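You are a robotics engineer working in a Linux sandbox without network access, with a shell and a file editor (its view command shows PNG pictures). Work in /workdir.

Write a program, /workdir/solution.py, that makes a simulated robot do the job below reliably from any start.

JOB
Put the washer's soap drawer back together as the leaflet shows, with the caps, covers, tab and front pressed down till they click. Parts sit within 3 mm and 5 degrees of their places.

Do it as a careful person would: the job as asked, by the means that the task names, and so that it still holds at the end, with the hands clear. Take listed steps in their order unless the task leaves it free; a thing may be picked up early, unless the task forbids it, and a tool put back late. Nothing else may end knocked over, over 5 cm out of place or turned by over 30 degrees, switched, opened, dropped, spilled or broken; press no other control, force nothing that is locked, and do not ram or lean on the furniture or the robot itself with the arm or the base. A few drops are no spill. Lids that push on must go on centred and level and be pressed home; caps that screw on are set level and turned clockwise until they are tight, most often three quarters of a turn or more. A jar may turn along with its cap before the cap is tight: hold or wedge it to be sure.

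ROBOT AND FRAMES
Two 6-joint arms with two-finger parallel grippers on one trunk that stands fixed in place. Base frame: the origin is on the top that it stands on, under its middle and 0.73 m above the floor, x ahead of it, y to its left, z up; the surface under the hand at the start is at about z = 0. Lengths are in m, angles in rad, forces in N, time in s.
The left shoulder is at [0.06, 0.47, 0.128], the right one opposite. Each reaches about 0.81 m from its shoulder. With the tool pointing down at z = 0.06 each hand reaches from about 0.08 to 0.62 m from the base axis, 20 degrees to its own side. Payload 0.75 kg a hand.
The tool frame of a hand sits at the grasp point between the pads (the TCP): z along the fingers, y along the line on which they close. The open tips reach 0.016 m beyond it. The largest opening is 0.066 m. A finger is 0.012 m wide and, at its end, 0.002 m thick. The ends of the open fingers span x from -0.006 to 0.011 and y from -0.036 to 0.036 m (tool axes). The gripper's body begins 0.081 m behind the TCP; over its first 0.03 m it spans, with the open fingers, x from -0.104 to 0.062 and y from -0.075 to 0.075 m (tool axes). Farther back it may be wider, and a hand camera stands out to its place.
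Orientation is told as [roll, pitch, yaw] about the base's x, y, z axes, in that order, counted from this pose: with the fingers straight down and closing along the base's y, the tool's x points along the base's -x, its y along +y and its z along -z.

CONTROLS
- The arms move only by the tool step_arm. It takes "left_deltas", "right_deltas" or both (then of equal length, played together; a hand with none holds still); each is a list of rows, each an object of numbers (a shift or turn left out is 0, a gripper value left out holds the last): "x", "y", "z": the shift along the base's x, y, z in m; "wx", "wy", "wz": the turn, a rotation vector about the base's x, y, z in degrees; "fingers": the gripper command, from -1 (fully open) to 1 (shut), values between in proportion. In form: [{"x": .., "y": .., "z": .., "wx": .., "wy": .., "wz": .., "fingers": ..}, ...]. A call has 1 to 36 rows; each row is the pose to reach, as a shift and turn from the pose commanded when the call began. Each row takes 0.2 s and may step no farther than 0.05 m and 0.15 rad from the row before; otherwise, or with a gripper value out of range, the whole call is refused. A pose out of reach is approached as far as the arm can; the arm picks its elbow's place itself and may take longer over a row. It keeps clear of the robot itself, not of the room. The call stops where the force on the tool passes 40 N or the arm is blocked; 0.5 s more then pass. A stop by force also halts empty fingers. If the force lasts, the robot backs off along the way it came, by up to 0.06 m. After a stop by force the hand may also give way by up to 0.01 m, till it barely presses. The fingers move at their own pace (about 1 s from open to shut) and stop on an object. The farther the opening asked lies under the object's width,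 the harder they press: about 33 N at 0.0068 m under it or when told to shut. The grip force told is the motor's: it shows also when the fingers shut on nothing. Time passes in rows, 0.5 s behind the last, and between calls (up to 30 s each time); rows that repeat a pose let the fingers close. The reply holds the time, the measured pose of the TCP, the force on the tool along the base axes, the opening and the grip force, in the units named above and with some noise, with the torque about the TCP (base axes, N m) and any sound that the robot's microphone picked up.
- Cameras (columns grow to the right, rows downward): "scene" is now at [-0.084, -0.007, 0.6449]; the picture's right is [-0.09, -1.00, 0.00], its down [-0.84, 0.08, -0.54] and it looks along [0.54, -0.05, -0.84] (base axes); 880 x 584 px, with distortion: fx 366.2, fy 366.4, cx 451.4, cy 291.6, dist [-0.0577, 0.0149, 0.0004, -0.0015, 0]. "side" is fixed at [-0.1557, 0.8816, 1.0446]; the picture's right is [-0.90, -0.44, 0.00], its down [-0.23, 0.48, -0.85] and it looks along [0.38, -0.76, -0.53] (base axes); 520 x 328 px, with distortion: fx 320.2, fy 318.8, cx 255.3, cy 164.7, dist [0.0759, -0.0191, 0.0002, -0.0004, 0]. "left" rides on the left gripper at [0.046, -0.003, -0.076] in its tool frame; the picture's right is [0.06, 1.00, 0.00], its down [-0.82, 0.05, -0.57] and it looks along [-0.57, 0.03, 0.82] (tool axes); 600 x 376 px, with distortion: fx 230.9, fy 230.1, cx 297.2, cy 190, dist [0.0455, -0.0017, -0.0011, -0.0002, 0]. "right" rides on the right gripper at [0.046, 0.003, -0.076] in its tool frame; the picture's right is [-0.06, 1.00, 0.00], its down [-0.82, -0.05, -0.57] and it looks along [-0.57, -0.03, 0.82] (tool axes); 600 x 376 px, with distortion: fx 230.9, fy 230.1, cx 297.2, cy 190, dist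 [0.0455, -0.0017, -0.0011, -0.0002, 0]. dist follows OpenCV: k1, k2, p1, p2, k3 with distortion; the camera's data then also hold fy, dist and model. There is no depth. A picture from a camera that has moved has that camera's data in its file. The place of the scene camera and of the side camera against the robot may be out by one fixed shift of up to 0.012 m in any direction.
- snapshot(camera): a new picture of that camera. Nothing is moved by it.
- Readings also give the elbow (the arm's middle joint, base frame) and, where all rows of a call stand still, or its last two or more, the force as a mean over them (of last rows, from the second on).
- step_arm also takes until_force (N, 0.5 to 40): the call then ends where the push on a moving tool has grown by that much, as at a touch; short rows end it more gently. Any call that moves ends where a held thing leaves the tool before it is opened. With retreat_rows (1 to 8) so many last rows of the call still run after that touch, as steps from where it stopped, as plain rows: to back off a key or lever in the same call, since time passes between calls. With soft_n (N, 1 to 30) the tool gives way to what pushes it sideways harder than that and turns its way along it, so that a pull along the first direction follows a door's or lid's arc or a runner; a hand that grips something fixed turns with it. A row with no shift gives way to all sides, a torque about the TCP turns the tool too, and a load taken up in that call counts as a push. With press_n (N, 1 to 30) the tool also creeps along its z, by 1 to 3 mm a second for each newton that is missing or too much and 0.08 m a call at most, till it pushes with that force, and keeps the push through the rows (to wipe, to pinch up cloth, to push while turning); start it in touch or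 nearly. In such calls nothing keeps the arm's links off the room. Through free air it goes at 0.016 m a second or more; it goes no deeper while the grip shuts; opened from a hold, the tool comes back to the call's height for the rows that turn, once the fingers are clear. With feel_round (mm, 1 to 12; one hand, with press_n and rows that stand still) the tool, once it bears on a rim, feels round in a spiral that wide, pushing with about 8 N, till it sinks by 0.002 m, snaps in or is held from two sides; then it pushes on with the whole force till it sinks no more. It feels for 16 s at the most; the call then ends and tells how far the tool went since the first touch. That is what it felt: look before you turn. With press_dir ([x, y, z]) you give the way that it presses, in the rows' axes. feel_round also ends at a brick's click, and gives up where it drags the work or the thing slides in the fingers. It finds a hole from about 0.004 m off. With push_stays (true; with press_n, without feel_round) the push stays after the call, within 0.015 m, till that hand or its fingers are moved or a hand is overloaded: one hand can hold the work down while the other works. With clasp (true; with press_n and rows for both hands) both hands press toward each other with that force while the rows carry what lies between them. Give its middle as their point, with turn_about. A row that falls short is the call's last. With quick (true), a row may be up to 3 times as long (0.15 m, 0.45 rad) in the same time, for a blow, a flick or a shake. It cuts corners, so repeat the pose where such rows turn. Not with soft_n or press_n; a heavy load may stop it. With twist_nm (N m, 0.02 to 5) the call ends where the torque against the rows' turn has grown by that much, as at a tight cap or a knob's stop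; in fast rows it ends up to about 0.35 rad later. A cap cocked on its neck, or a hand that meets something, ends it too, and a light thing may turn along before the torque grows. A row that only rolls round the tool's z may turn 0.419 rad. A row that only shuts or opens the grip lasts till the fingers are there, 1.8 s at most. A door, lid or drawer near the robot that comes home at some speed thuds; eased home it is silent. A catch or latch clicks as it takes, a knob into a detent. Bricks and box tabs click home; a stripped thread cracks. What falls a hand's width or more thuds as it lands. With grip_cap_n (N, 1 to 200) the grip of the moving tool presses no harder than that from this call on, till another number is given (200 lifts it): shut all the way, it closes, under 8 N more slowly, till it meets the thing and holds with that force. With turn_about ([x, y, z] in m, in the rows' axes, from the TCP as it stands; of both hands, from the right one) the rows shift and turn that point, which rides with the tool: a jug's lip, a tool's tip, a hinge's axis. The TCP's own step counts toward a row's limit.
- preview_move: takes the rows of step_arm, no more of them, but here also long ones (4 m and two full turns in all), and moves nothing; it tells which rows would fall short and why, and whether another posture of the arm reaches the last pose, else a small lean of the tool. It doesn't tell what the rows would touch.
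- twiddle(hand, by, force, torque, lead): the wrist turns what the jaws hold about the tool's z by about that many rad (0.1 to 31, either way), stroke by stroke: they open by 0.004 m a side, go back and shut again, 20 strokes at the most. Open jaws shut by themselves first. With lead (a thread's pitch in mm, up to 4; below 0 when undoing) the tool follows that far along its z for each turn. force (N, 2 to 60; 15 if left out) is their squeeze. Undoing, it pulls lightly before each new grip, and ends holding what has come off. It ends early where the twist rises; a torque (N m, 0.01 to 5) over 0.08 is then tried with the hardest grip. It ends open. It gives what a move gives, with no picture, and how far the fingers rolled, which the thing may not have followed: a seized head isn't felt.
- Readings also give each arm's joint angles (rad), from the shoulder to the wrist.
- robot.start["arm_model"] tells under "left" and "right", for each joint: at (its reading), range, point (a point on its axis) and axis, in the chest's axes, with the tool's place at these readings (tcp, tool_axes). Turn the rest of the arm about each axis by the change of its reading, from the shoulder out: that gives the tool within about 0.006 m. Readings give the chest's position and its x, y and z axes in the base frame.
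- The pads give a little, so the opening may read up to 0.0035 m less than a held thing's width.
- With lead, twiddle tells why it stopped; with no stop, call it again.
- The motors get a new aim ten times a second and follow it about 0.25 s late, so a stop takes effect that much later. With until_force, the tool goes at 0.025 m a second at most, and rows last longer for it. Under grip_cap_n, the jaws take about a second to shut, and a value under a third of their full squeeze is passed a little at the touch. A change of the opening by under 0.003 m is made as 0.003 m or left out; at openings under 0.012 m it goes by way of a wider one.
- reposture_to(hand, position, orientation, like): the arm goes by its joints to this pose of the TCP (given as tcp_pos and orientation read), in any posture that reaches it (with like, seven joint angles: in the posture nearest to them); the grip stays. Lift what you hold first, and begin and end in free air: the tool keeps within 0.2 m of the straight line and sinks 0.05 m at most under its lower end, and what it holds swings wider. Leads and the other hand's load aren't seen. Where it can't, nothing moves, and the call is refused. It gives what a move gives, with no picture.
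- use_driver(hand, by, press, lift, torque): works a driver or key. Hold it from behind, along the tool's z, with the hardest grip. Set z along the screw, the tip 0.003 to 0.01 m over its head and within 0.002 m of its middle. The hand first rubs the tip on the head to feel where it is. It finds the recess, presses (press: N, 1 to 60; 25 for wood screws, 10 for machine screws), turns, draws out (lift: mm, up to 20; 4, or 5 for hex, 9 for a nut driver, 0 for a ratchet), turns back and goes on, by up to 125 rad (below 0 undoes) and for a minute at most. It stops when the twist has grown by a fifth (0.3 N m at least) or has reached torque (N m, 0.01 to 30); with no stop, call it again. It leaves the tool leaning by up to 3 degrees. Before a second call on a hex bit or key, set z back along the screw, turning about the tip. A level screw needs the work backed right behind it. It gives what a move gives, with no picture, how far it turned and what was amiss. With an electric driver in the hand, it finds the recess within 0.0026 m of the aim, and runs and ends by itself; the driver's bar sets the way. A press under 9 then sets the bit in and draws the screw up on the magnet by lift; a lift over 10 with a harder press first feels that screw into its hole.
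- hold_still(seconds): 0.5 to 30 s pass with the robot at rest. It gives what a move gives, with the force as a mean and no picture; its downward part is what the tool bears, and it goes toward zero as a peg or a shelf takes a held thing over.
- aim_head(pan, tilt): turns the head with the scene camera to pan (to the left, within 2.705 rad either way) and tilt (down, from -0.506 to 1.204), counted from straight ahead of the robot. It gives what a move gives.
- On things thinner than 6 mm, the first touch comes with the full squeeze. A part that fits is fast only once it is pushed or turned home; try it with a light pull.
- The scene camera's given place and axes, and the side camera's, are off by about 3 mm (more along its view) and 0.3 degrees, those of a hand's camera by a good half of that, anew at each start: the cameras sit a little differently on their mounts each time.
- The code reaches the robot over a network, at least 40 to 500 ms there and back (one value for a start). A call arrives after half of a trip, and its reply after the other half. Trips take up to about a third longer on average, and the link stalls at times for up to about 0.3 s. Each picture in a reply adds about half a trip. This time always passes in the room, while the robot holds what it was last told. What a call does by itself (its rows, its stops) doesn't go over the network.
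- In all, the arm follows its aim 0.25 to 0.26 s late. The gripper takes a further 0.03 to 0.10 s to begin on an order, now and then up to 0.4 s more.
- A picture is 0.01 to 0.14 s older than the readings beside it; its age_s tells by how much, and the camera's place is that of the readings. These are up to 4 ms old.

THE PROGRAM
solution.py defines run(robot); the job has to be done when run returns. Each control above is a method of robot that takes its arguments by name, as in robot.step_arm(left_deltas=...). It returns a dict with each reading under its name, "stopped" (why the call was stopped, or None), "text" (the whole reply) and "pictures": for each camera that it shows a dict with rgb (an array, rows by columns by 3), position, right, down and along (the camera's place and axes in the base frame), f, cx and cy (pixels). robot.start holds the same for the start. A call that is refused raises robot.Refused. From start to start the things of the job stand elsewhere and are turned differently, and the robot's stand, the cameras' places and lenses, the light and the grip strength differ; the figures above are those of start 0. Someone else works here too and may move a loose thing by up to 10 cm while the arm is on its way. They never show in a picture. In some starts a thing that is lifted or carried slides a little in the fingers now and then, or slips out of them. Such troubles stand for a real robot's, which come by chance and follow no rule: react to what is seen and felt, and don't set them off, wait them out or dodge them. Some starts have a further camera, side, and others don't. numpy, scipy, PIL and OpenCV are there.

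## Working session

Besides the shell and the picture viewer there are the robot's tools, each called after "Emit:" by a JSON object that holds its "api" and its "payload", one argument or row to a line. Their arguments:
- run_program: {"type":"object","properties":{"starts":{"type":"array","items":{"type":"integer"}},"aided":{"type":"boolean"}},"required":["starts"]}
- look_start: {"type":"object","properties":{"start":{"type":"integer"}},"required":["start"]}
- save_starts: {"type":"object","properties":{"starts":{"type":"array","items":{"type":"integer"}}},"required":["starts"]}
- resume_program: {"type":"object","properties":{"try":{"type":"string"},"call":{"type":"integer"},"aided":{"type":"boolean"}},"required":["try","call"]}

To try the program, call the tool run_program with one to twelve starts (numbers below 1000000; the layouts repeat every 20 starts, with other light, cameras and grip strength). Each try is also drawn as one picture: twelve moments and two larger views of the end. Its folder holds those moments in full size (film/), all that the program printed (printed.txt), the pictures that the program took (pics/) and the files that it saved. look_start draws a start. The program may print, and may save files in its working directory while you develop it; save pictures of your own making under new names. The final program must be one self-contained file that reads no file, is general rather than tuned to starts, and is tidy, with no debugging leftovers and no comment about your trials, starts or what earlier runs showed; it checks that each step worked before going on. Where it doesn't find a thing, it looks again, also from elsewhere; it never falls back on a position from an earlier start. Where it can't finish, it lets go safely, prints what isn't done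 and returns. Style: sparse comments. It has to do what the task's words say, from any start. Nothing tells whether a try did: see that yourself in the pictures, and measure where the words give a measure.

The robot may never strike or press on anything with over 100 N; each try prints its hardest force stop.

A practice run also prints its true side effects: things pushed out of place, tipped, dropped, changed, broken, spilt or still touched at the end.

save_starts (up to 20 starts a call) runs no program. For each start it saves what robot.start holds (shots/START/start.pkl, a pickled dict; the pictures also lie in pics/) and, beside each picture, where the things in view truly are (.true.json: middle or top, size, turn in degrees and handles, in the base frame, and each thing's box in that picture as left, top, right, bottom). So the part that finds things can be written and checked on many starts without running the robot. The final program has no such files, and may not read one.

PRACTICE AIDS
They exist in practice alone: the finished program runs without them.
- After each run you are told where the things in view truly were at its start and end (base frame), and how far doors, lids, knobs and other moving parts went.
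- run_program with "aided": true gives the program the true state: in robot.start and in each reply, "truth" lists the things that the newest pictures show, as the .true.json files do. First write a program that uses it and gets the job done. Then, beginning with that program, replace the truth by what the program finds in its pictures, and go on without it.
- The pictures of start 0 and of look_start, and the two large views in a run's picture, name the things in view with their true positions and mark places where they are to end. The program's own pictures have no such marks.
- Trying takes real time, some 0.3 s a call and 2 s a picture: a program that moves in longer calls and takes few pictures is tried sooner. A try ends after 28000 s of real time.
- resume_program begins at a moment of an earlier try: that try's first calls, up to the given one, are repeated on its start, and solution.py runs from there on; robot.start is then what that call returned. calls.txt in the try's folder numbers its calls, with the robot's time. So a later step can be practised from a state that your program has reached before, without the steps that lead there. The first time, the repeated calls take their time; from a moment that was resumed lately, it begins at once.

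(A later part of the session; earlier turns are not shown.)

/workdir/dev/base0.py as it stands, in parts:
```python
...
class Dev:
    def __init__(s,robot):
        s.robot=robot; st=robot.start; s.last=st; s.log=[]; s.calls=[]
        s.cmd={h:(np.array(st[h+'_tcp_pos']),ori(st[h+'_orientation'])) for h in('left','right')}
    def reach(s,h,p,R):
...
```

View /workdir/v/a.png

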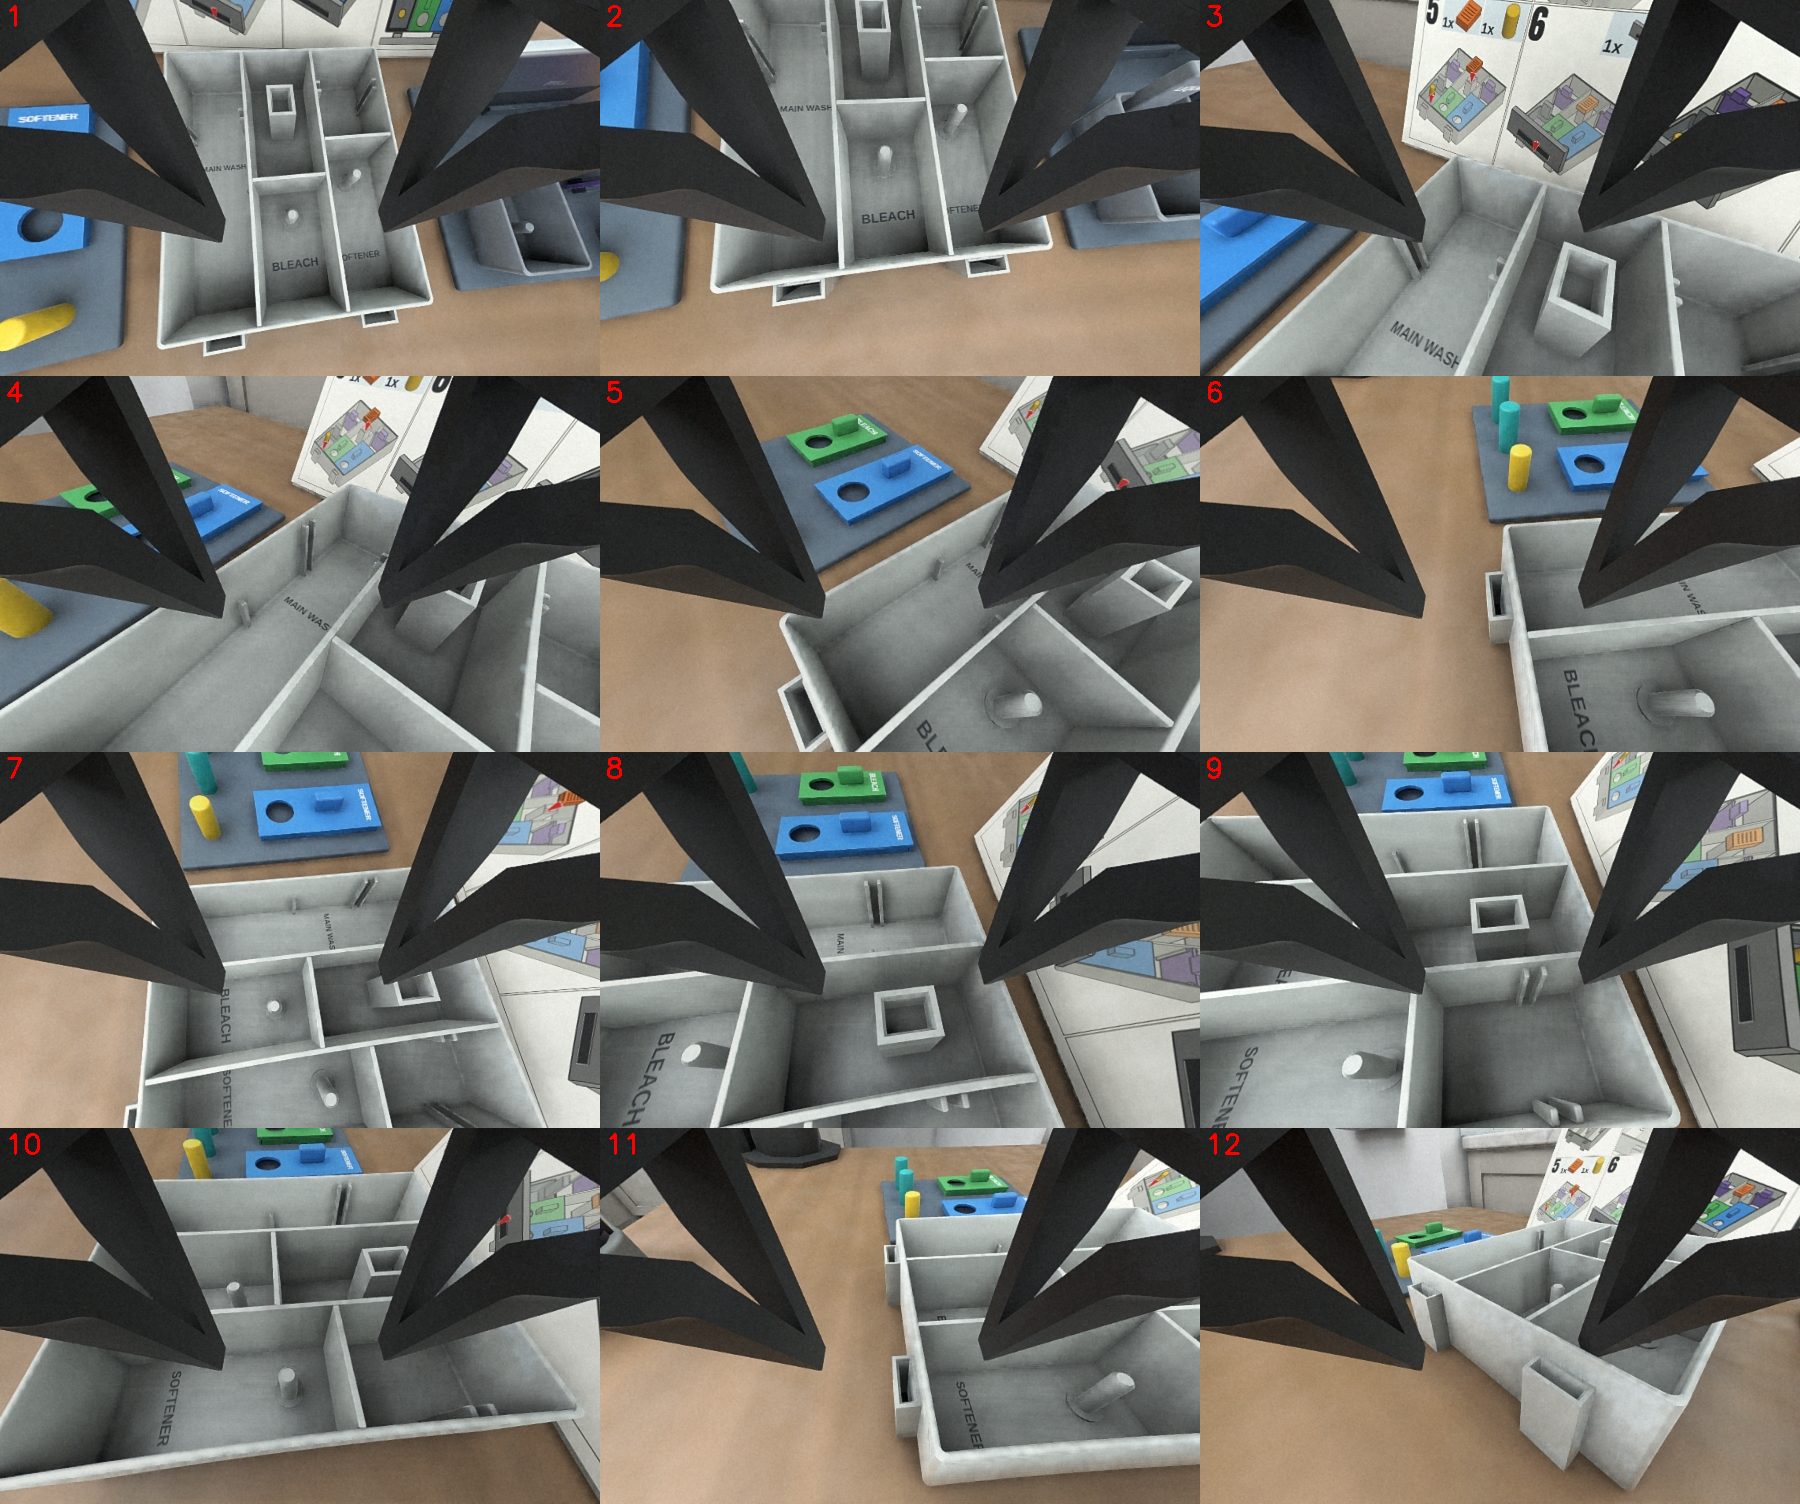

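View /workdir/v/b.png

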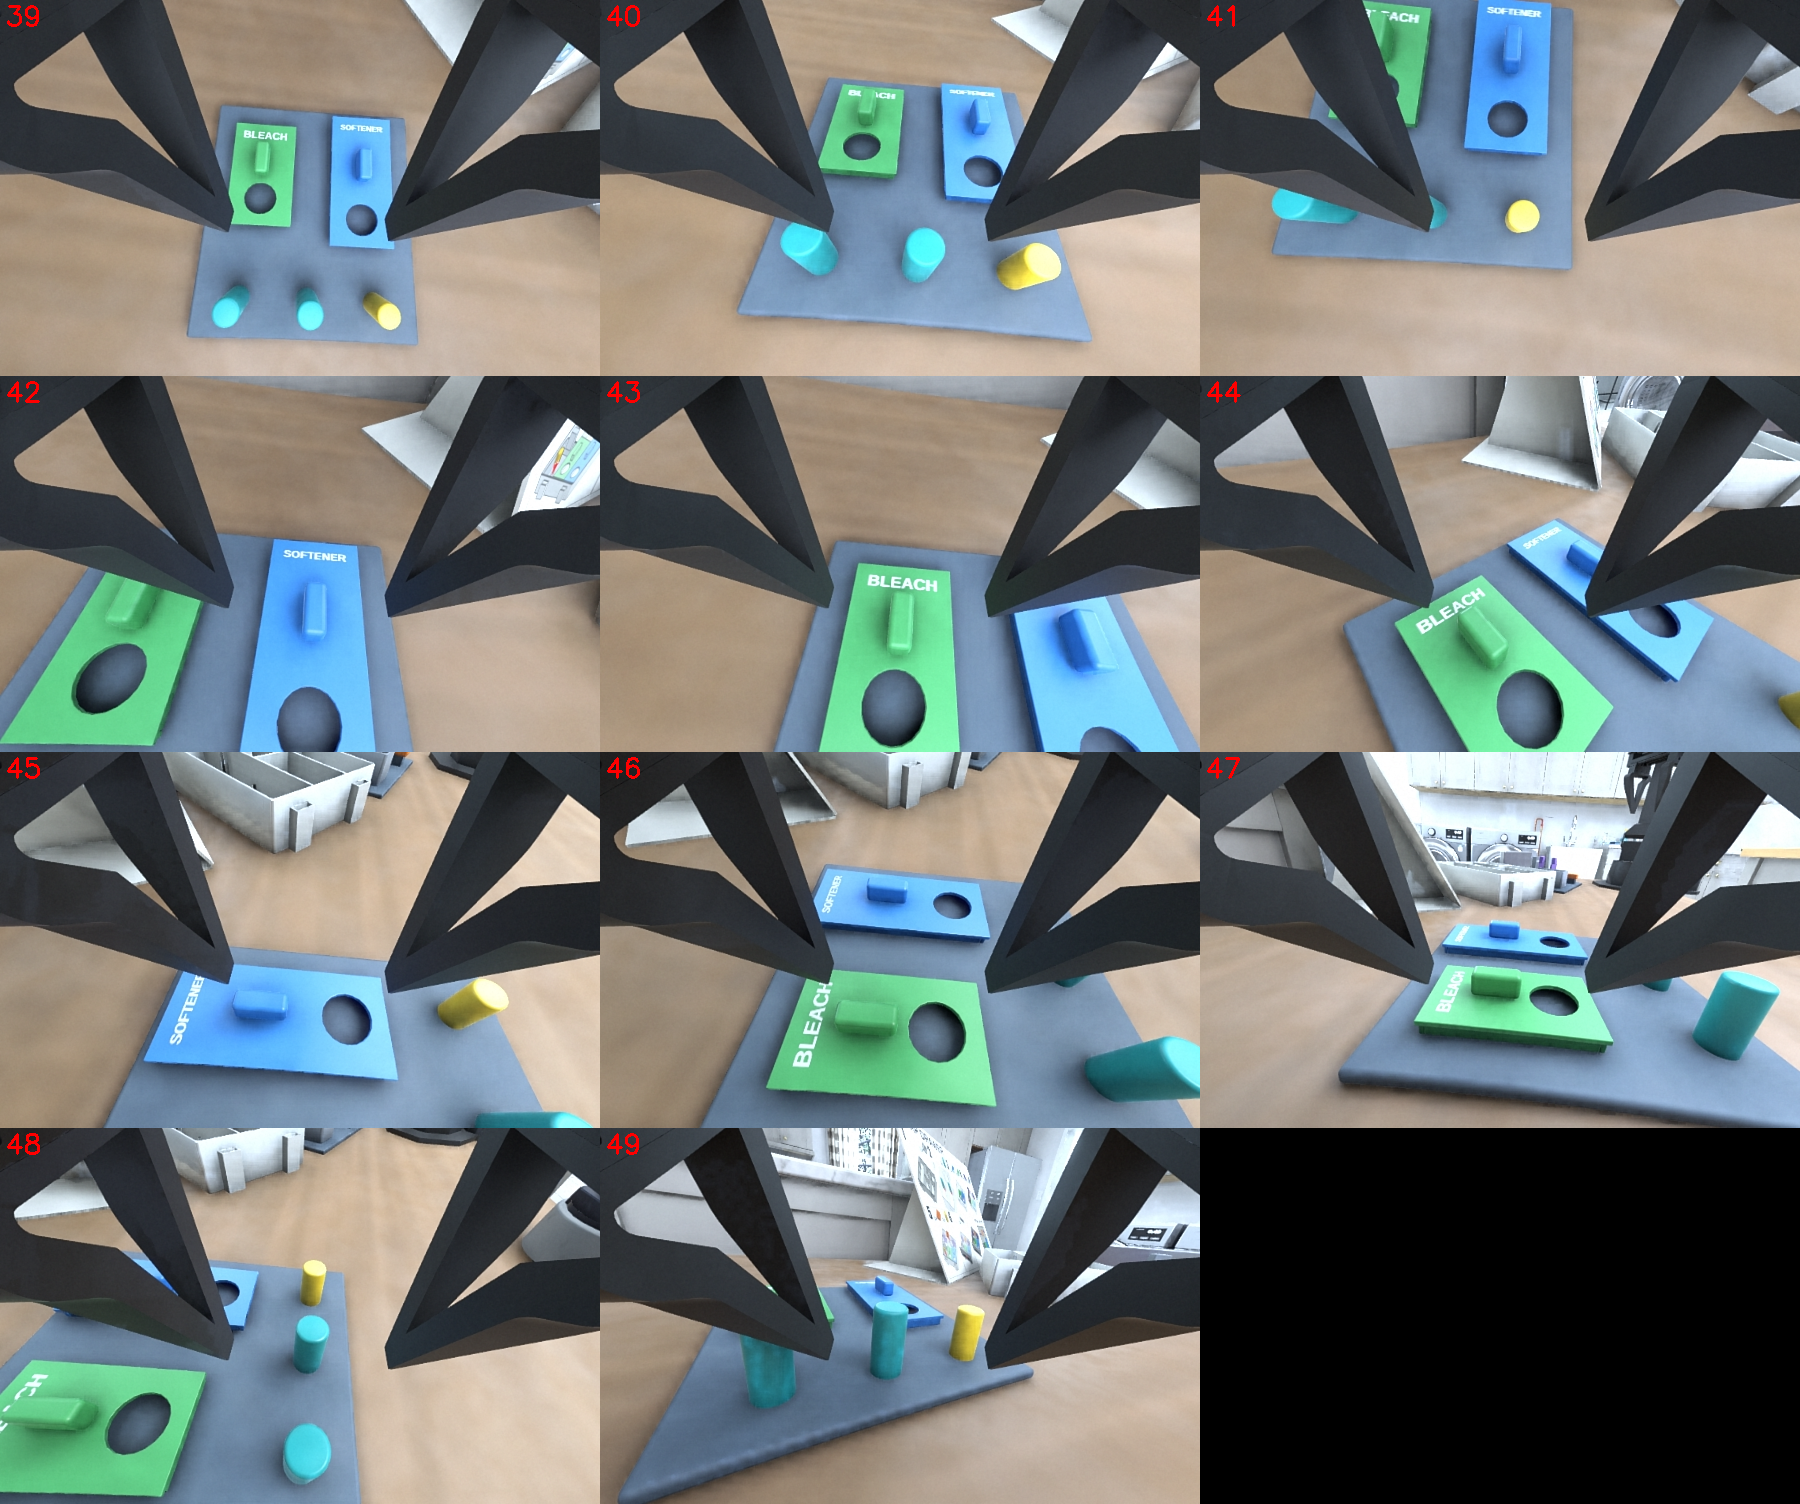

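```bash
cd /workdir; cat > dev/vis.py <<'EOF'
import cv2
import numpy as np
from scipy.spatial.transform import Rotation

MM = 0.001
X, Y, Z = np.eye(3)


# ---------------------------------------------------------------- poses

def pose(p=(0, 0, 0), R=np.eye(3)):
    T = np.eye(4)
    T[:3, :3], T[:3, 3] = R, p
    return T


def inv(T):
    return pose(-T[:3, :3].T @ T[:3, 3], T[:3, :3].T)


def turn(v):
    return Rotation.from_rotvec(v).as_matrix()


def turn_of(R):
    return Rotation.from_matrix(R[:3, :3]).as_rotvec()


def twist(d):
    return pose(d[:3], turn(d[3:]))


def twist_of(T):
    return np.r_[T[:3, 3], turn_of(T)]


def apply(T, P):
    return np.asarray(P) @ T[:3, :3].T + T[:3, 3]


def unit(v):
    return v / (np.linalg.norm(v, axis=-1, keepdims=True) + 1e-12)


def flat(x, y, z, yaw=0.0):
    return pose((x, y, z), turn(yaw * Z))


def yaw_of(T):
    return np.arctan2(T[1, 0] - T[0, 1], T[0, 0] + T[1, 1])


# ---------------------------------------------------------------- shapes

class Shape:
    """Boxes (x0, x1, y0, y1, z0, z1, bevel) and upright rods (x, y, radius, z0, z1, bevel), in mm."""

    def __init__(self, boxes=(), rods=(), holes=(), step=3.0, hue=None, floor=None, counts=None):
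        self.boxes = np.array(boxes, float).reshape(-1, 7) * MM
        self.rods = np.array(rods, float).reshape(-1, 6) * MM
        self.hue, self.step = hue, step * MM
        self.counts = [] if counts is None else counts
        self._n = iter(counts) if counts is not None else None
        rows = [self._box_edges(b) for b in self.boxes]
        for x, y, r, z0, z1, bevel in self.rods:
            rows += [self._ring(x, y, r, z1, bevel, 1, 1), self._ring(x, y, r, z0, bevel, -1, 1)]
        rows += [self._ring(x * MM, y * MM, r * MM, z * MM, 0, up, -1) for x, y, r, z, up in holes]
        E = np.vstack(rows)
        P, A, B = E[:, :3], E[:, 3:6], E[:, 6:9]
        gap = 0.3 * MM
        buried = self.inside(P + gap * (A - B)) | self.inside(P + gap * (B - A))
        buried[len(E) - sum(map(len, rows[len(rows) - len(holes):])):] = False
        if floor is not None:
            buried |= P[:, 2] < floor * MM
        self.all_edges, self.keep = E, ~buried
        self.edges = E[~buried]

    def _count(self, length, least):
        if self._n is not None:
            return next(self._n)
        n = max(least, int(length / self.step))
        self.counts.append(n)
        return n

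    def _box_edges(self, b):
        lim, rows = b[:6].reshape(3, 2), []
        for d, i, j in ((0, 2, 1), (1, 2, 0), (2, 0, 1)):
            n = self._count(lim[d, 1] - lim[d, 0] - 2 * b[6], 1)
            for si in (0, 1):
                for sj in (0, 1):
                    E = np.zeros((n, 10))
                    E[:, d] = lim[d, 0] + b[6] + (np.arange(n) + 0.5) / n * (lim[d, 1] - lim[d, 0] - 2 * b[6])
                    E[:, i], E[:, j] = lim[i, si], lim[j, sj]
                    E[:, 3 + i], E[:, 6 + j], E[:, 9] = 2 * si - 1, 2 * sj - 1, b[6]
                    rows.append(E)
        return np.vstack(rows)

    def _ring(self, x, y, r, z, bevel, up, out):
        n = self._count(2 * np.pi * r, 16)
        a = np.arange(n) * 2 * np.pi / n
        E = np.zeros((n, 10))
        E[:, 0], E[:, 1], E[:, 2] = x + r * np.cos(a), y + r * np.sin(a), z
        E[:, 5], E[:, 6], E[:, 7], E[:, 9] = up, out * np.cos(a), out * np.sin(a), bevel
        return E

    def inside(self, P):
        b, c = self.boxes, self.rods
        hit = ((P[:, None] > b[:, 0:6:2]) & (P[:, None] < b[:, 1:6:2])).all(2).any(1)
        r = np.hypot(P[:, :1] - c[:, 0], P[:, 1:2] - c[:, 1])
        return hit | ((r < c[:, 2]) & (P[:, 2:] > c[:, 3]) & (P[:, 2:] < c[:, 4])).any(1)

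    def hides(self, eye, P, grow=0.0):
        """Which of the points P lie behind the shape, seen from eye."""
        d = P - eye
        d = np.where(abs(d) < 1e-9, 1e-9, d)
        hit = np.zeros(len(P), bool)
        if len(self.boxes):
            g = grow - (self.boxes[:, 6:] * 0.3 if grow < 0 else 0)
            t0 = (self.boxes[:, 0:6:2] - g - eye) / d[:, None]
            t1 = (self.boxes[:, 1:6:2] + g - eye) / d[:, None]
            near, far = np.minimum(t0, t1).max(2), np.maximum(t0, t1).min(2)
            hit |= ((near < far) & (near < 1) & (far > 0)).any(1)
        for x, y, r, z0, z1, bevel in self.rods:
            g = grow - (bevel * 0.3 if grow < 0 else 0)
            e = eye[:2] - (x, y)
            a, b = (d[:, :2] ** 2).sum(1), d[:, :2] @ e
            root = b * b - a * (e @ e - (r + g) ** 2)
            s = np.sqrt(np.maximum(root, 0))
            t0, t1 = (z0 - g - eye[2]) / d[:, 2], (z1 + g - eye[2]) / d[:, 2]
            near, far = np.maximum((-b - s) / a, np.minimum(t0, t1)), np.minimum((s - b) / a, np.maximum(t0, t1))
            hit |= (root > 0) & (near < far) & (near < 1) & (far > 0)
        return hit

    def contour(self, eye, every=False):
        """Edge points, their directions, outward normals, whether they are outline, and whether beside a top face."""
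        E = self.all_edges if every else self.edges
        P, A, B, r = E[:, :3], E[:, 3:6], E[:, 6:9], E[:, 9:]
        D, V = np.cross(A, B), unit(eye - P)
        fa, fb = (A * V).sum(1), (B * V).sum(1)
        outline = (fa > 0) != (fb > 0)
        N = unit(np.cross(D, V))
        N *= np.sign((N * np.where(outline[:, None], A + B, B)).sum(1))[:, None]
        Q = P + r * (np.where(outline[:, None], N, (A + B) * 0.7071) - A - B)
        ok = np.where(outline, True, (fa > 0) & (r[:, 0] < 1.05 * MM))
        if every:
            ok &= self.keep
        top = (A[:, 2] > 0.5) & (fa > 0)
        parts = [(Q, D, N, outline, top, ok)]
        for x, y, rad, z0, z1, bevel in self.rods:
            e = eye[:2] - (x, y)
            far = max(np.hypot(*e), rad * 1.01)
            z = np.linspace(z0 + bevel, z1 - bevel, 14)[1:-1]
            for side in (-1, 1):
                a = np.arctan2(e[1], e[0]) + side * np.arccos(rad / far)
                n = np.tile([np.cos(a), np.sin(a), 0], (len(z), 1))
                yes = np.ones(len(z), bool)
                parts.append((n * rad + (x, y, 0) + np.outer(z, Z), n * 0 + Z, n, yes, ~yes, yes & (far > rad * 1.5)))
        Q, D, N, outline, top, ok = (np.concatenate(c) for c in zip(*parts))
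        ok[ok] = ~self.hides(eye, Q[ok], -0.15 * MM)
        if every:
            return Q, D, N, outline, top, ok
        return Q[ok], D[ok], N[ok], outline[ok], top[ok]


# ---------------------------------------------------------------- pictures

class View:
    def __init__(self, pic):
        self.rgb = pic["rgb"]
        self.img = cv2.GaussianBlur(self.rgb.astype(np.float32), (0, 0), 0.6)
        self.h, self.w = self.rgb.shape[:2]
        self.f = np.array([pic["f"], pic.get("fy", pic["f"])])
        self.c = np.array([pic["cx"], pic["cy"]])
        self.dist = np.array(pic.get("dist", [0] * 5), float)
        u, _, vt = np.linalg.svd(np.array([pic["right"], pic["down"], pic["along"]]).T)
        self.T = pose(pic["position"], u @ vt)
        self.free = np.ones((self.h, self.w), bool)

    def project(self, P):
        z = np.maximum(P[..., 2], 0.005)
        x, y = P[..., 0] / z, P[..., 1] / z
        k1, k2, p1, p2, _ = self.dist
        r = np.minimum(x * x + y * y, 3.0)
        k = 1 + r * (k1 + k2 * r)
        u = x * k + 2 * p1 * x * y + p2 * (r + 2 * x * x)
        v = y * k + 2 * p2 * x * y + p1 * (r + 2 * y * y)
        return np.stack([u, v], -1) * self.f + self.c

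    def rays(self, uv):
        K = np.array([[self.f[0], 0, self.c[0]], [0, self.f[1], self.c[1]], [0, 0, 1]])
        xy = cv2.undistortPoints(np.array(uv, float).reshape(-1, 1, 2), K, self.dist).reshape(-1, 2)
        return np.c_[xy, np.ones(len(xy))]

    def on_plane(self, uv, z):
        d = self.rays(uv) @ self.T[:3, :3].T
        return self.T[:3, 3] + d * ((z - self.T[2, 3]) / np.minimum(d[:, 2], -1e-3))[:, None]

    def sees(self, uv):
        u, v = np.round(uv).astype(int).T
        ok = (u > 3) & (v > 3) & (u < self.w - 4) & (v < self.h - 4)
        ok[ok] = self.free[v[ok], u[ok]]
        return ok

    def sample(self, uv):
        uv = uv.astype(np.float32)
        return cv2.remap(self.img, uv[..., 0], uv[..., 1], cv2.INTER_LINEAR, borderMode=cv2.BORDER_REPLICATE)


def hue_match(rgb, hue):
    """How well colours (0 to 1) fit hue = (angle, half width, least saturation)."""
    hsv = cv2.cvtColor(np.ascontiguousarray(rgb, np.float32), cv2.COLOR_RGB2HSV)
    off = abs((hsv[..., 0] - hue[0] + 180) % 360 - 180)
    return np.clip((hue[1] - off) / 10 + 0.5, 0, 1) * np.clip((hsv[..., 1] - hue[2]) / 0.12 + 0.5, 0, 1)


def edge_candidates(view, shape, uv, n, outline, top, reach, most=5):
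    """Places and strengths of the likeliest edges along each normal."""
    s = np.arange(-reach - 3, reach + 3.01, 0.5)
    line = uv[:, None] + s[:, None] * n[:, None]
    side = n[:, None, ::-1] * (1, -1)
    c = (view.sample(line) + view.sample(line + side) + view.sample(line - side)) / 3
    d = c[:, 7:-5] - c[:, 5:-7]
    g = np.linalg.norm(d, axis=2) / 1.73
    w = g / (g + 4 + 0.05 * c[:, 6:-6].mean(2))
    darker = d.sum(2) < 0
    if shape.hue:
        m = hue_match(c, shape.hue)
        inner, outer = np.maximum(m[:, 2:-10], m[:, :-12]), np.minimum(m[:, 10:-2], m[:, 12:])
        w = w * inner * np.where(outline[:, None], 1 - 0.75 * outer, 0.7 * outer)
    else:
        inner = c[:, 3:-9]
        grey = np.clip((0.3 - np.ptp(inner, axis=2) / (inner.max(2) + 1)) / 0.1, 0, 1)
        w = w * grey * np.where(top[:, None] & ~darker, 0.25, 1)
    a, b, e = g[:, :-2], g[:, 1:-1], g[:, 2:]
    w = w[:, 1:-1] * ((b > a) & (b >= e))
    at = s[7:-7] + 0.25 * (a - e) / np.minimum(a - 2 * b + e, -1e-6)
    best = np.argsort(-w, axis=1)[:, :most]
    at, w = np.take_along_axis(at, best, 1), np.take_along_axis(w, best, 1)
    at = np.where(w > 0, at, 0)
    ok = view.sees((uv[:, None] + at[..., None] * n[:, None]).reshape(-1, 2)).reshape(at.shape)
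    return at, w ** 2 * ok


def measure(view, shape, T, others, reach, thin=1):
    """Jacobians and edge candidates of a shape at pose T in a view whose camera is at view.T."""
    C = inv(view.T) @ T
    Q, D, N, outline, top = (a[::thin] for a in shape.contour(inv(C)[:3, 3]))
    P = apply(C, Q)
    uv = view.project(P)
    ok = view.sees(uv) & (P[:, 2] > 0.02)
    for other, To in others:
        O = inv(To) @ view.T
        ok[ok] = ~other.hides(O[:3, 3], apply(O, P[ok] * 0.97), 0.7 * MM)
    Q, D, N, outline, top, P, uv = (a[ok] for a in (Q, D, N, outline, top, P, uv))
    if len(Q) < 3:
        return np.zeros((0, 6)), np.zeros((0, 5)), np.zeros((0, 5)), uv, uv
    G = np.stack([view.project(P + 1e-5 * axis) - uv for axis in C[:3, :3].T], 2) / 1e-5
    n = unit(np.einsum("nij,nj->ni", G, D))[:, ::-1] * (1, -1)
    J = np.einsum("ni,nij->nj", n, G)
    sign = np.sign((J * N).sum(1))[:, None]
    n, J = n * sign, J * sign
    at, w = edge_candidates(view, shape, uv, n, outline, top, reach)
    return np.c_[J, np.cross(Q, J)], at, w, uv, n


def settle(J, at, w, info, offset, seeds, widths):
    """Soft assignment of edges with a shrinking window, from many seeds at once."""
    d = seeds
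    JJ = (J[:, :, None] * J[:, None]).reshape(len(J), 36)
    for width in widths:
        r = (at - (d @ J.T)[..., None]).astype(np.float32)
        p = w * np.exp(r * r * np.float32(-0.5 / width ** 2))
        total = p.sum(2)
        scale = 0.15 / width ** 2 / (total + 0.08)
        H = ((total * scale) @ JJ).reshape(-1, 6, 6) + info
        d = d + np.linalg.solve(H, (((p * r).sum(2) * scale) @ J - (d + offset) @ info)[..., None])[..., 0]
    score = 0.15 * np.log1p(total / 0.08).sum(1) - 0.5 * ((d + offset) @ info * (d + offset)).sum(1)
    return d, score, H


class Fit:
    def __init__(self, T, count=0, share=0.0, cov=None, score=-np.inf):
        self.T, self.count, self.share, self.cov, self.score = T, count, share, cov, score


def fit(views, shape, T0, cov, others=(), reach=20, seeds=40):
    """The pose of a shape near T0 (with covariance cov, in its own axes) that best fits the views."""
    info = np.linalg.inv(cov)

    def gather(T, reach, thin=1):
        return [np.concatenate(a) for a in zip(*(measure(v, shape, T, others, reach, thin)[:3] for v in views))]

    starts = [T0]
    if reach > 6:
        J, at, w = gather(T0, reach, 1 + len(shape.edges) // 700)
        if len(J) < 8:
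            return Fit(T0, cov=cov)
        d = np.random.default_rng(0).multivariate_normal(np.zeros(6), cov, seeds, method="cholesky")
        d *= np.minimum(1, 0.8 * reach / np.percentile(abs(d @ J.T), 80, axis=1))[:, None]
        d[0] = 0
        d, score, _ = settle(J, at, w, info, 0, d, [5, 5, 4, 4, 3, 3, 2, 2, 1.5, 1.5, 1.2, 1.2])
        picks = []
        for i in np.argsort(-score):
            if len(picks) < 3 and all(np.sqrt(np.mean((J @ (d[i] - e)) ** 2)) > 1.5 for e in picks):
                picks.append(d[i])
        starts = [T0 @ twist(e) for e in picks]
    best = Fit(T0, cov=cov)
    for T in starts:
        for span, widths in ((6, [2.5, 2, 2, 1.5, 1.5, 1, 1]), (3, [1, 1, 0.7, 0.7, 0.7])):
            J, at, w = gather(T, span)
            if len(J) < 8:
                break
            d, score, H = settle(J, at, w, info, twist_of(inv(T0) @ T), np.zeros((1, 6)), widths)
            T = T @ twist(d[0])
        else:
            hits = ((abs(at - (J @ d[0])[:, None]) < 1.0) & (w > 0.1)).any(1)
            if score[0] > best.score:
                best = Fit(T, int(hits.sum()), hits.mean(), np.linalg.inv(H[0]), score[0])
    return best


def spread(T, pivot, shift, angle, axes=np.eye(3)):
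    """Covariance, in the axes of pose T, of shifts (mm) along and turns (degrees) about axes through pivot."""
    R = T[:3, :3].T @ axes
    arm = apply(inv(T), pivot)
    M = np.block([[R, np.cross(arm, R.T).T], [np.zeros((3, 3)), R]])
    s = np.r_[np.ones(3) * shift * MM, np.radians(np.ones(3) * angle)]
    return M * s ** 2 @ M.T
EOF
cat > dev/tools.py <<'EOF'
import pickle, sys, numpy as np, cv2
sys.path.insert(0,'/workdir/dev')
from vis import *
np.set_printoptions(precision=4,suppress=True,linewidth=170)
R0=np.diag([-1.,1,-1])
def tool_pose(read,h): return pose(read[h+'_tcp_pos'],Rotation.from_euler('xyz',read[h+'_orientation']).as_matrix()@R0)
def draw(view,items,scale=2,crop=None,rot=True,others=(),pts=True):
    im=cv2.resize(view.rgb[...,::-1].copy(),None,fx=scale,fy=scale,interpolation=cv2.INTER_CUBIC)
    for shape,T in items:
        oth=[o for o in list(items)+list(others) if o[1] is not T]
        J,at,w,uv,n=measure(view,shape,T,oth,3)
        for i in range(len(J)):
            hit=((abs(at[i])<1)&(w[i]>0.1)).any()
            c=((uv[i]+0.5)*scale-0.5)*16
            cv2.circle(im,(int(c[0]),int(c[1])),14,(0,255,0) if hit else (0,0,255),-1,cv2.LINE_AA,4)
    if rot: im=cv2.rotate(im,cv2.ROTATE_180)
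    if crop is not None: im=im[int(crop[1]*scale):int(crop[3]*scale),int(crop[0]*scale):int(crop[2]*scale)]
    return im
def sheet(ims,cols,path,labels=None):
    ims=[i.copy() for i in ims]
    if labels is not None:
        for im,l in zip(ims,labels): cv2.putText(im,str(l),(5,22),0,0.7,(0,0,255),2)
    h=max(i.shape[0] for i in ims); w=max(i.shape[1] for i in ims)
    ims=[cv2.copyMakeBorder(i,0,h-i.shape[0],0,w-i.shape[1],0) for i in ims]
    ims+=[ims[0]*0]*(-len(ims)%cols)
    cv2.imwrite(path,np.vstack([np.hstack(ims[i:i+cols]) for i in range(0,len(ims),cols)]))
def truth_pose(truth,name,k=0):
    t=[t for t in truth if name in t['name']][k]
    return flat(t['centre'][0],t['centre'][1],t['foot_top_z'][0],np.radians(t['yaw']+90))
def static_free(pics):
    m=np.percentile(np.array([p['rgb'].mean(2) for p in pics]),80,axis=0)<88
    m=cv2.morphologyEx(m.astype(np.uint8),cv2.MORPH_OPEN,np.ones((5,5)))
    return cv2.dilate(m,np.ones((9,9)))==0
EOF
cat > dev/t1.py <<'EOF'
from tools import *
import time
log,calls=pickle.load(open('/workdir/runs/003_start3/log.pkl','rb'))
free=static_free([l['pic'] for l in log if l['cam']=='right'])
def tub(x0=-102,x1=116,w=2.5,d=30.25,xb=-1,xs=29):
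    return Shape([(x0,x0+w,-92,92,0,58,.5),(x1-w,x1,-92,92,0,58,.5),(x0,x1,-92,-92+w,0,58,.5),(x0,x1,92-w,92,0,58,.5),
      (x0,x1,d-w/2,d+w/2,0,58,.5),(x0,x1,-d-w/2,-d+w/2,0,58,.5),(xb-w/2,xb+w/2,-d,d,0,58,.5),(xs-w/2,xs+w/2,-91,-d,0,58,.5),(x0,x1,-92,92,0,2.5,.5)],step=4,floor=3)
S=tub(); ims=[]
for l in log[1:13]:
    v=View(l['pic']); v.free=free
    T0=truth_pose(l['truth'],'tub'); tcp=tool_pose(l['read'],'right')
    t=time.time(); F=fit([v],S,T0,spread(T0,tcp[:3,3],8,3),reach=35,seeds=80)
    true=T0@inv(F.T)@tcp
    print(round(time.time()-t,2),F.count,round(F.share,2),(true[:3,3]-tcp[:3,3])*1000,np.degrees(turn_of(true@inv(tcp))))
    ims.append(draw(v,[(S,F.T)],1))
sheet(ims,3,'/workdir/v/a.png',range(1,13))
EOF
cd dev; python3 t1.py
```

```text
0.06 524 0.91 [ 2.4105  3.2115 -9.9002] [-3.9031 -2.9473 -3.164 ]
0.04 347 0.9 [ 3.0126  1.8503 -9.3844] [-3.9232 -2.9301 -2.3564]
0.03 171 0.89 [ 1.824   5.1672 -3.1224] [-1.3699 -2.9876 -2.6526]
0.03 169 0.73 [ 1.7812  5.5678 -3.7162] [-1.289  -2.7786 -2.0749]
0.03 158 0.84 [ 2.0667  5.0795 -4.3939] [-1.5421 -3.5607 -2.5357]
0.03 153 0.88 [ 3.4434  4.3724 -5.0537] [-0.7631 -3.2735 -1.9424]
0.04 349 0.95 [ 1.8174  2.8345 -4.2099] [-0.7901 -4.8033 -3.2276]
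0.03 220 0.93 [ 1.5975  4.0365 -4.8625] [-2.0146 -3.0174 -3.0807]
0.04 268 0.95 [ 1.7795  3.6899 -4.8694] [-2.3853 -3.0428 -2.3278]
0.05 392 0.82 [ 2.6493  2.8634 -4.3198] [-2.1563 -3.0555 -1.8689]
0.04 228 0.65 [ 3.4397  3.4433 -4.9665] [-1.3721 -2.2188 -1.3118]
0.05 352 0.73 [ 1.6939  9.0191 -1.5254] [ 0.5993 -1.6968 -0.5879]
```

View /workdir/v/a.png

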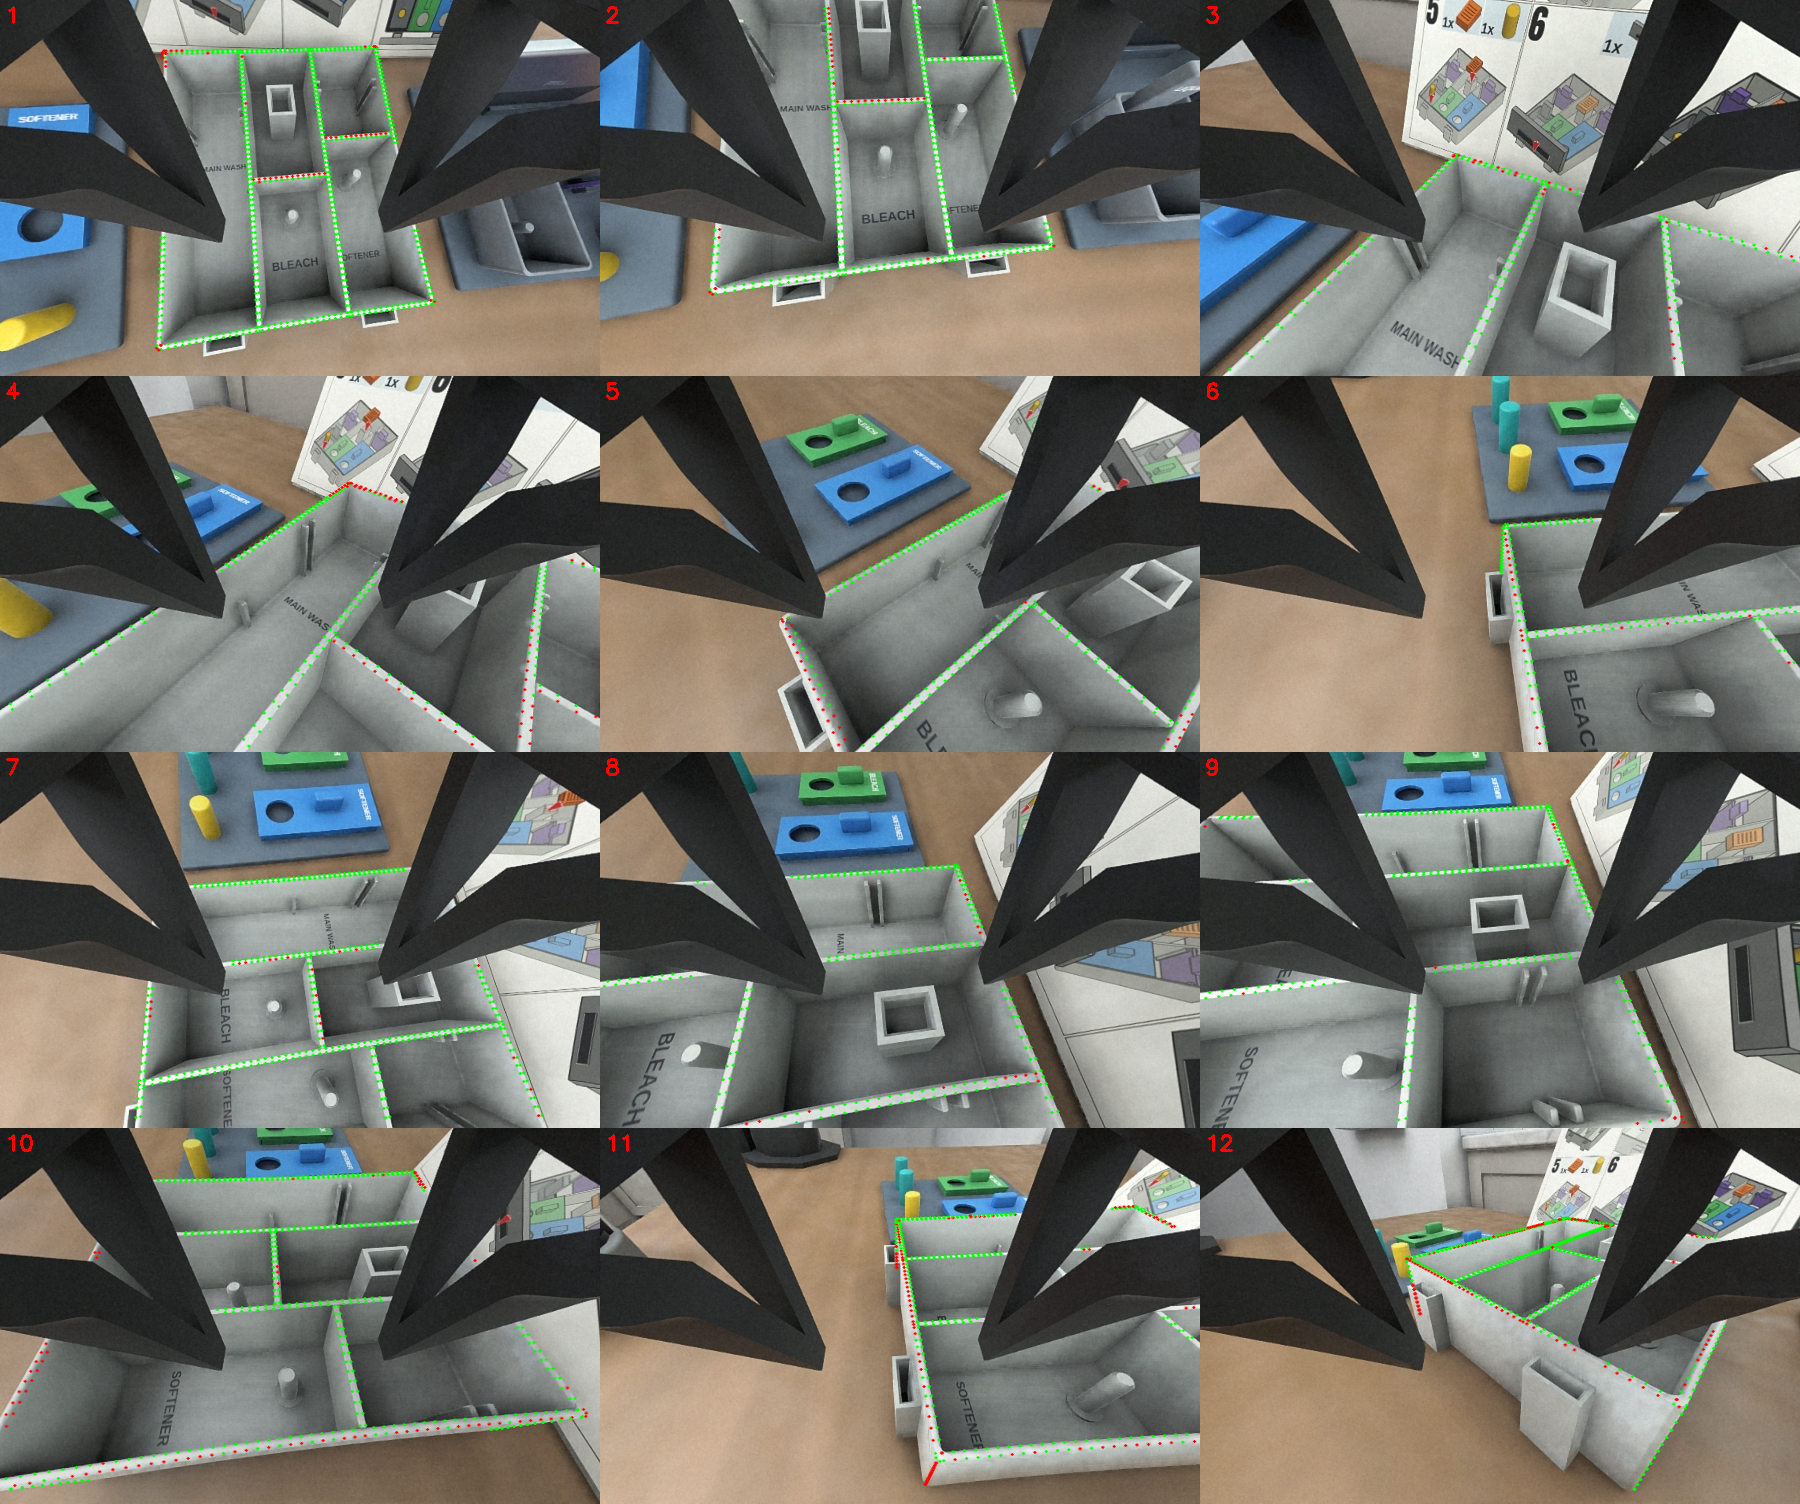

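```bash
cd /workdir/dev; cat >> tools.py <<'EOF'
def tri(obs):
    A=np.zeros((3,3)); b=np.zeros(3); L=[]
    for v,T,(u,w) in obs:
        C=inv(T)@v.T; d=unit(C[:3,:3]@v.rays([(v.w-1-u,v.h-1-w)])[0]); M=np.eye(3)-np.outer(d,d); A+=M; b+=M@C[:3,3]; L.append((M,C[:3,3]))
    p=np.linalg.solve(A,b)
    return np.round(p*1000,1),np.round([np.linalg.norm(M@(p-c))*1000 for M,c in L],1)
def onz(v,T,uv,z,axis=2):
    C=inv(T)@v.T; d=C[:3,:3]@v.rays([(v.w-1-uv[0],v.h-1-uv[1])])[0]
    return np.round((C[:3,3]+d*(z/1000-C[axis,3])/d[axis])*1000,1)
def bundle(make,par,free,obs,iters=6,spans=(4,4,3,3,2,2),verbose=True,prior=3.0):
    """make(par,counts)->Shape; obs: list of [view,T,others,cov or None]; refines par[free] and poses"""
    par=dict(par); p0=dict(par)
    for it in range(iters):
        S=make(par,None); Ss=[make({**par,k:par[k]+0.02},S.counts) for k in free]
        n=len(free); Hs=np.eye(n)/prior**2; bs=-np.array([par[k]-p0[k] for k in free])/prior**2; keep=[]; tot=[];hit=[]
        span=spans[min(it,len(spans)-1)]; sig=span/3.5
        for o in obs:
            v,T,others=o[:3]
            C=inv(v.T)@T; eye=inv(C)[:3,3]
            Q,D,N,outline,top,ok=S.contour(eye,True)
            P=apply(C,Q); uv=v.project(P); ok=ok&v.sees(uv)&(P[:,2]>0.02)
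            for other,To in others:
                O=inv(To)@v.T; ok[ok]=~other.hides(O[:3,3],apply(O,P[ok]*0.97),0.7*MM)
            if ok.sum()<10: keep.append(None); continue
            dQ=np.stack([(s.contour(eye,True)[0]-Q)[ok]/0.02 for s in Ss],2)
            Q,D,N,outline,top,P,uv=(a[ok] for a in (Q,D,N,outline,top,P,uv))
            G=np.stack([v.project(P+1e-5*a)-uv for a in C[:3,:3].T],2)/1e-5
            nn=unit(np.einsum('nij,nj->ni',G,D))[:,::-1]*(1,-1); J=np.einsum('ni,nij->nj',nn,G); sg=np.sign((J*N).sum(1))[:,None]; nn*=sg; J*=sg
            at,w=edge_candidates(v,S,uv,nn,outline,top,span)
            p=w*np.exp(-.5*(at/sig)**2); t=p.sum(1); r=(p*at).sum(1)/(t+1e-9); W=t/(t+0.08)*0.15/0.25
            Jp=np.c_[J,np.cross(Q,J)]; Js=np.einsum('ni,nik->nk',J,dQ)
            Hp=Jp.T*W@Jp+np.diag([1e4]*3+[100]*3); bp=Jp.T@(W*r); Hc=Jp.T*W@Js
            if len(o)>3 and o[3] is not None:
                I=np.linalg.inv(o[3][1]); Hp+=I; bp-=I@twist_of(inv(o[3][0])@T)
            Hi=np.linalg.inv(Hp); Hs+=Js.T*W@Js-Hc.T@Hi@Hc; bs+=Js.T@(W*r)-Hc.T@Hi@bp; keep.append((Hi,bp,Hc))
            tot.append(np.sqrt((W*r*r).sum()/(W.sum()+1e-9))); hit.append(np.mean(t>0.1))
        ds=np.linalg.solve(Hs,bs)
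        for k,d in zip(free,ds): par[k]+=d
        for o,k in zip(obs,keep):
            if k is not None: o[1]=o[1]@twist(k[0]@(k[1]-k[2]@ds))
    if verbose:
        sd=np.sqrt(np.diag(np.linalg.inv(Hs)))
        print('rms',np.mean(tot).round(3),'hit',np.mean(hit).round(2),', '.join(f'{k}={par[k]:.2f}({s:.2f})' for k,s in zip(free,sd)))
    return par
EOF
cat > t2.py <<'EOF'
from tools import *
exec(open('t1.py').read().split('S=tub()')[0])
S=tub(); V={}
for i,l in enumerate(log[:13]):
    if i==0: continue
    v=View(l['pic']); v.free=free
    T0=truth_pose(l['truth'],'tub'); tcp=tool_pose(l['read'],'right')
    V[i]=(v,fit([v],S,T0,spread(T0,tcp[:3,3],8,3),reach=35,seeds=80).T)
def t(name,*a): print(name,*tri([(*V[i],(u%600,w%376)) for i,u,w in a]))
t('post b',(5,1027,702),(6,1704,703),(7,273,1005),(8,693,1053),(1,292,214))
t('post s',(1,356,174),(2,962,108),(9,1355,1064),(10,288,1375),(11,1122,1380))
t('sock a',(8,875,991),(3,1547,290),(9,1470,899))
t('sock b',(8,933,986),(3,1557,242),(9,1522,895))
t('sock c',(8,944,1036),(3,1616,258),(9,1529,927))
t('sock d',(8,879,1043),(3,1613,315),(9,1474,932))
t('pocket R front right',(12,1575,1405),(2,1008,270),(1,397,321))
t('pocket R front left',(12,1527,1365),(2,968,276),(1,364,326))
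t('pocket L front left',(2,773,305),(1,204,355),(6,1486,573))
t('pocket L front right',(2,824,297),(1,245,349),(6,1489,622))
t('guide L outer near',(8,868,880),(9,1465,822),(4,303,527))
t('guide L outer far',(8,880,880),(9,1477,821),(4,313,522))
t('guide R inner near',(9,1526,972),(3,1677,303),(4,546,607))
t('guide R inner far',(9,1541,970),(3,1676,283),(4,547,596))
t('stop',(4,244,602),(9,1396,854),(5,937,562),(10,270,1214))
EOF
python3 t2.py
```

```text
post b [-28.4   0.3  39.2] [1.6 0.8 0.3 0.5 1. ]
post s [  2.  -60.5  39.2] [0.6 0.8 0.3 0.1 0.4]
sock a [55.2 11.6 55.6] [0.5 1.9 1.5]
sock b [83.7 13.5 50.7] [1.2 0.7 0.7]
sock c [ 82.7 -11.5  55.9] [0.5 0.7 0.2]
sock d [ 55.8 -11.6  58. ] [0.9 1.9 1.4]
pocket R front right [-113.7  -67.5   46. ] [0.7 0.5 0.2]
pocket R front left [-113.2  -42.4   46.8] [0.8 0.8 0.2]
pocket L front left [-113.6   67.8   46.8] [0.1 0.2 0.1]
pocket L front right [-114.3   41.6   46.4] [0.8 0.5 0.5]
guide L outer near [54.9 89.2 50.8] [1.5 0.7 1. ]
guide L outer far [63.1 87.3 51.8] [1.4 0.1 1.4]
guide R inner near [ 76.4 -34.8  53.3] [0.8 0.9 0.5]
guide R inner far [ 83.8 -34.7  54.1] [0.3 0.2 0.2]
stop [-3.  87.2 28.1] [1.7 0.6 1.9 1.4]
```

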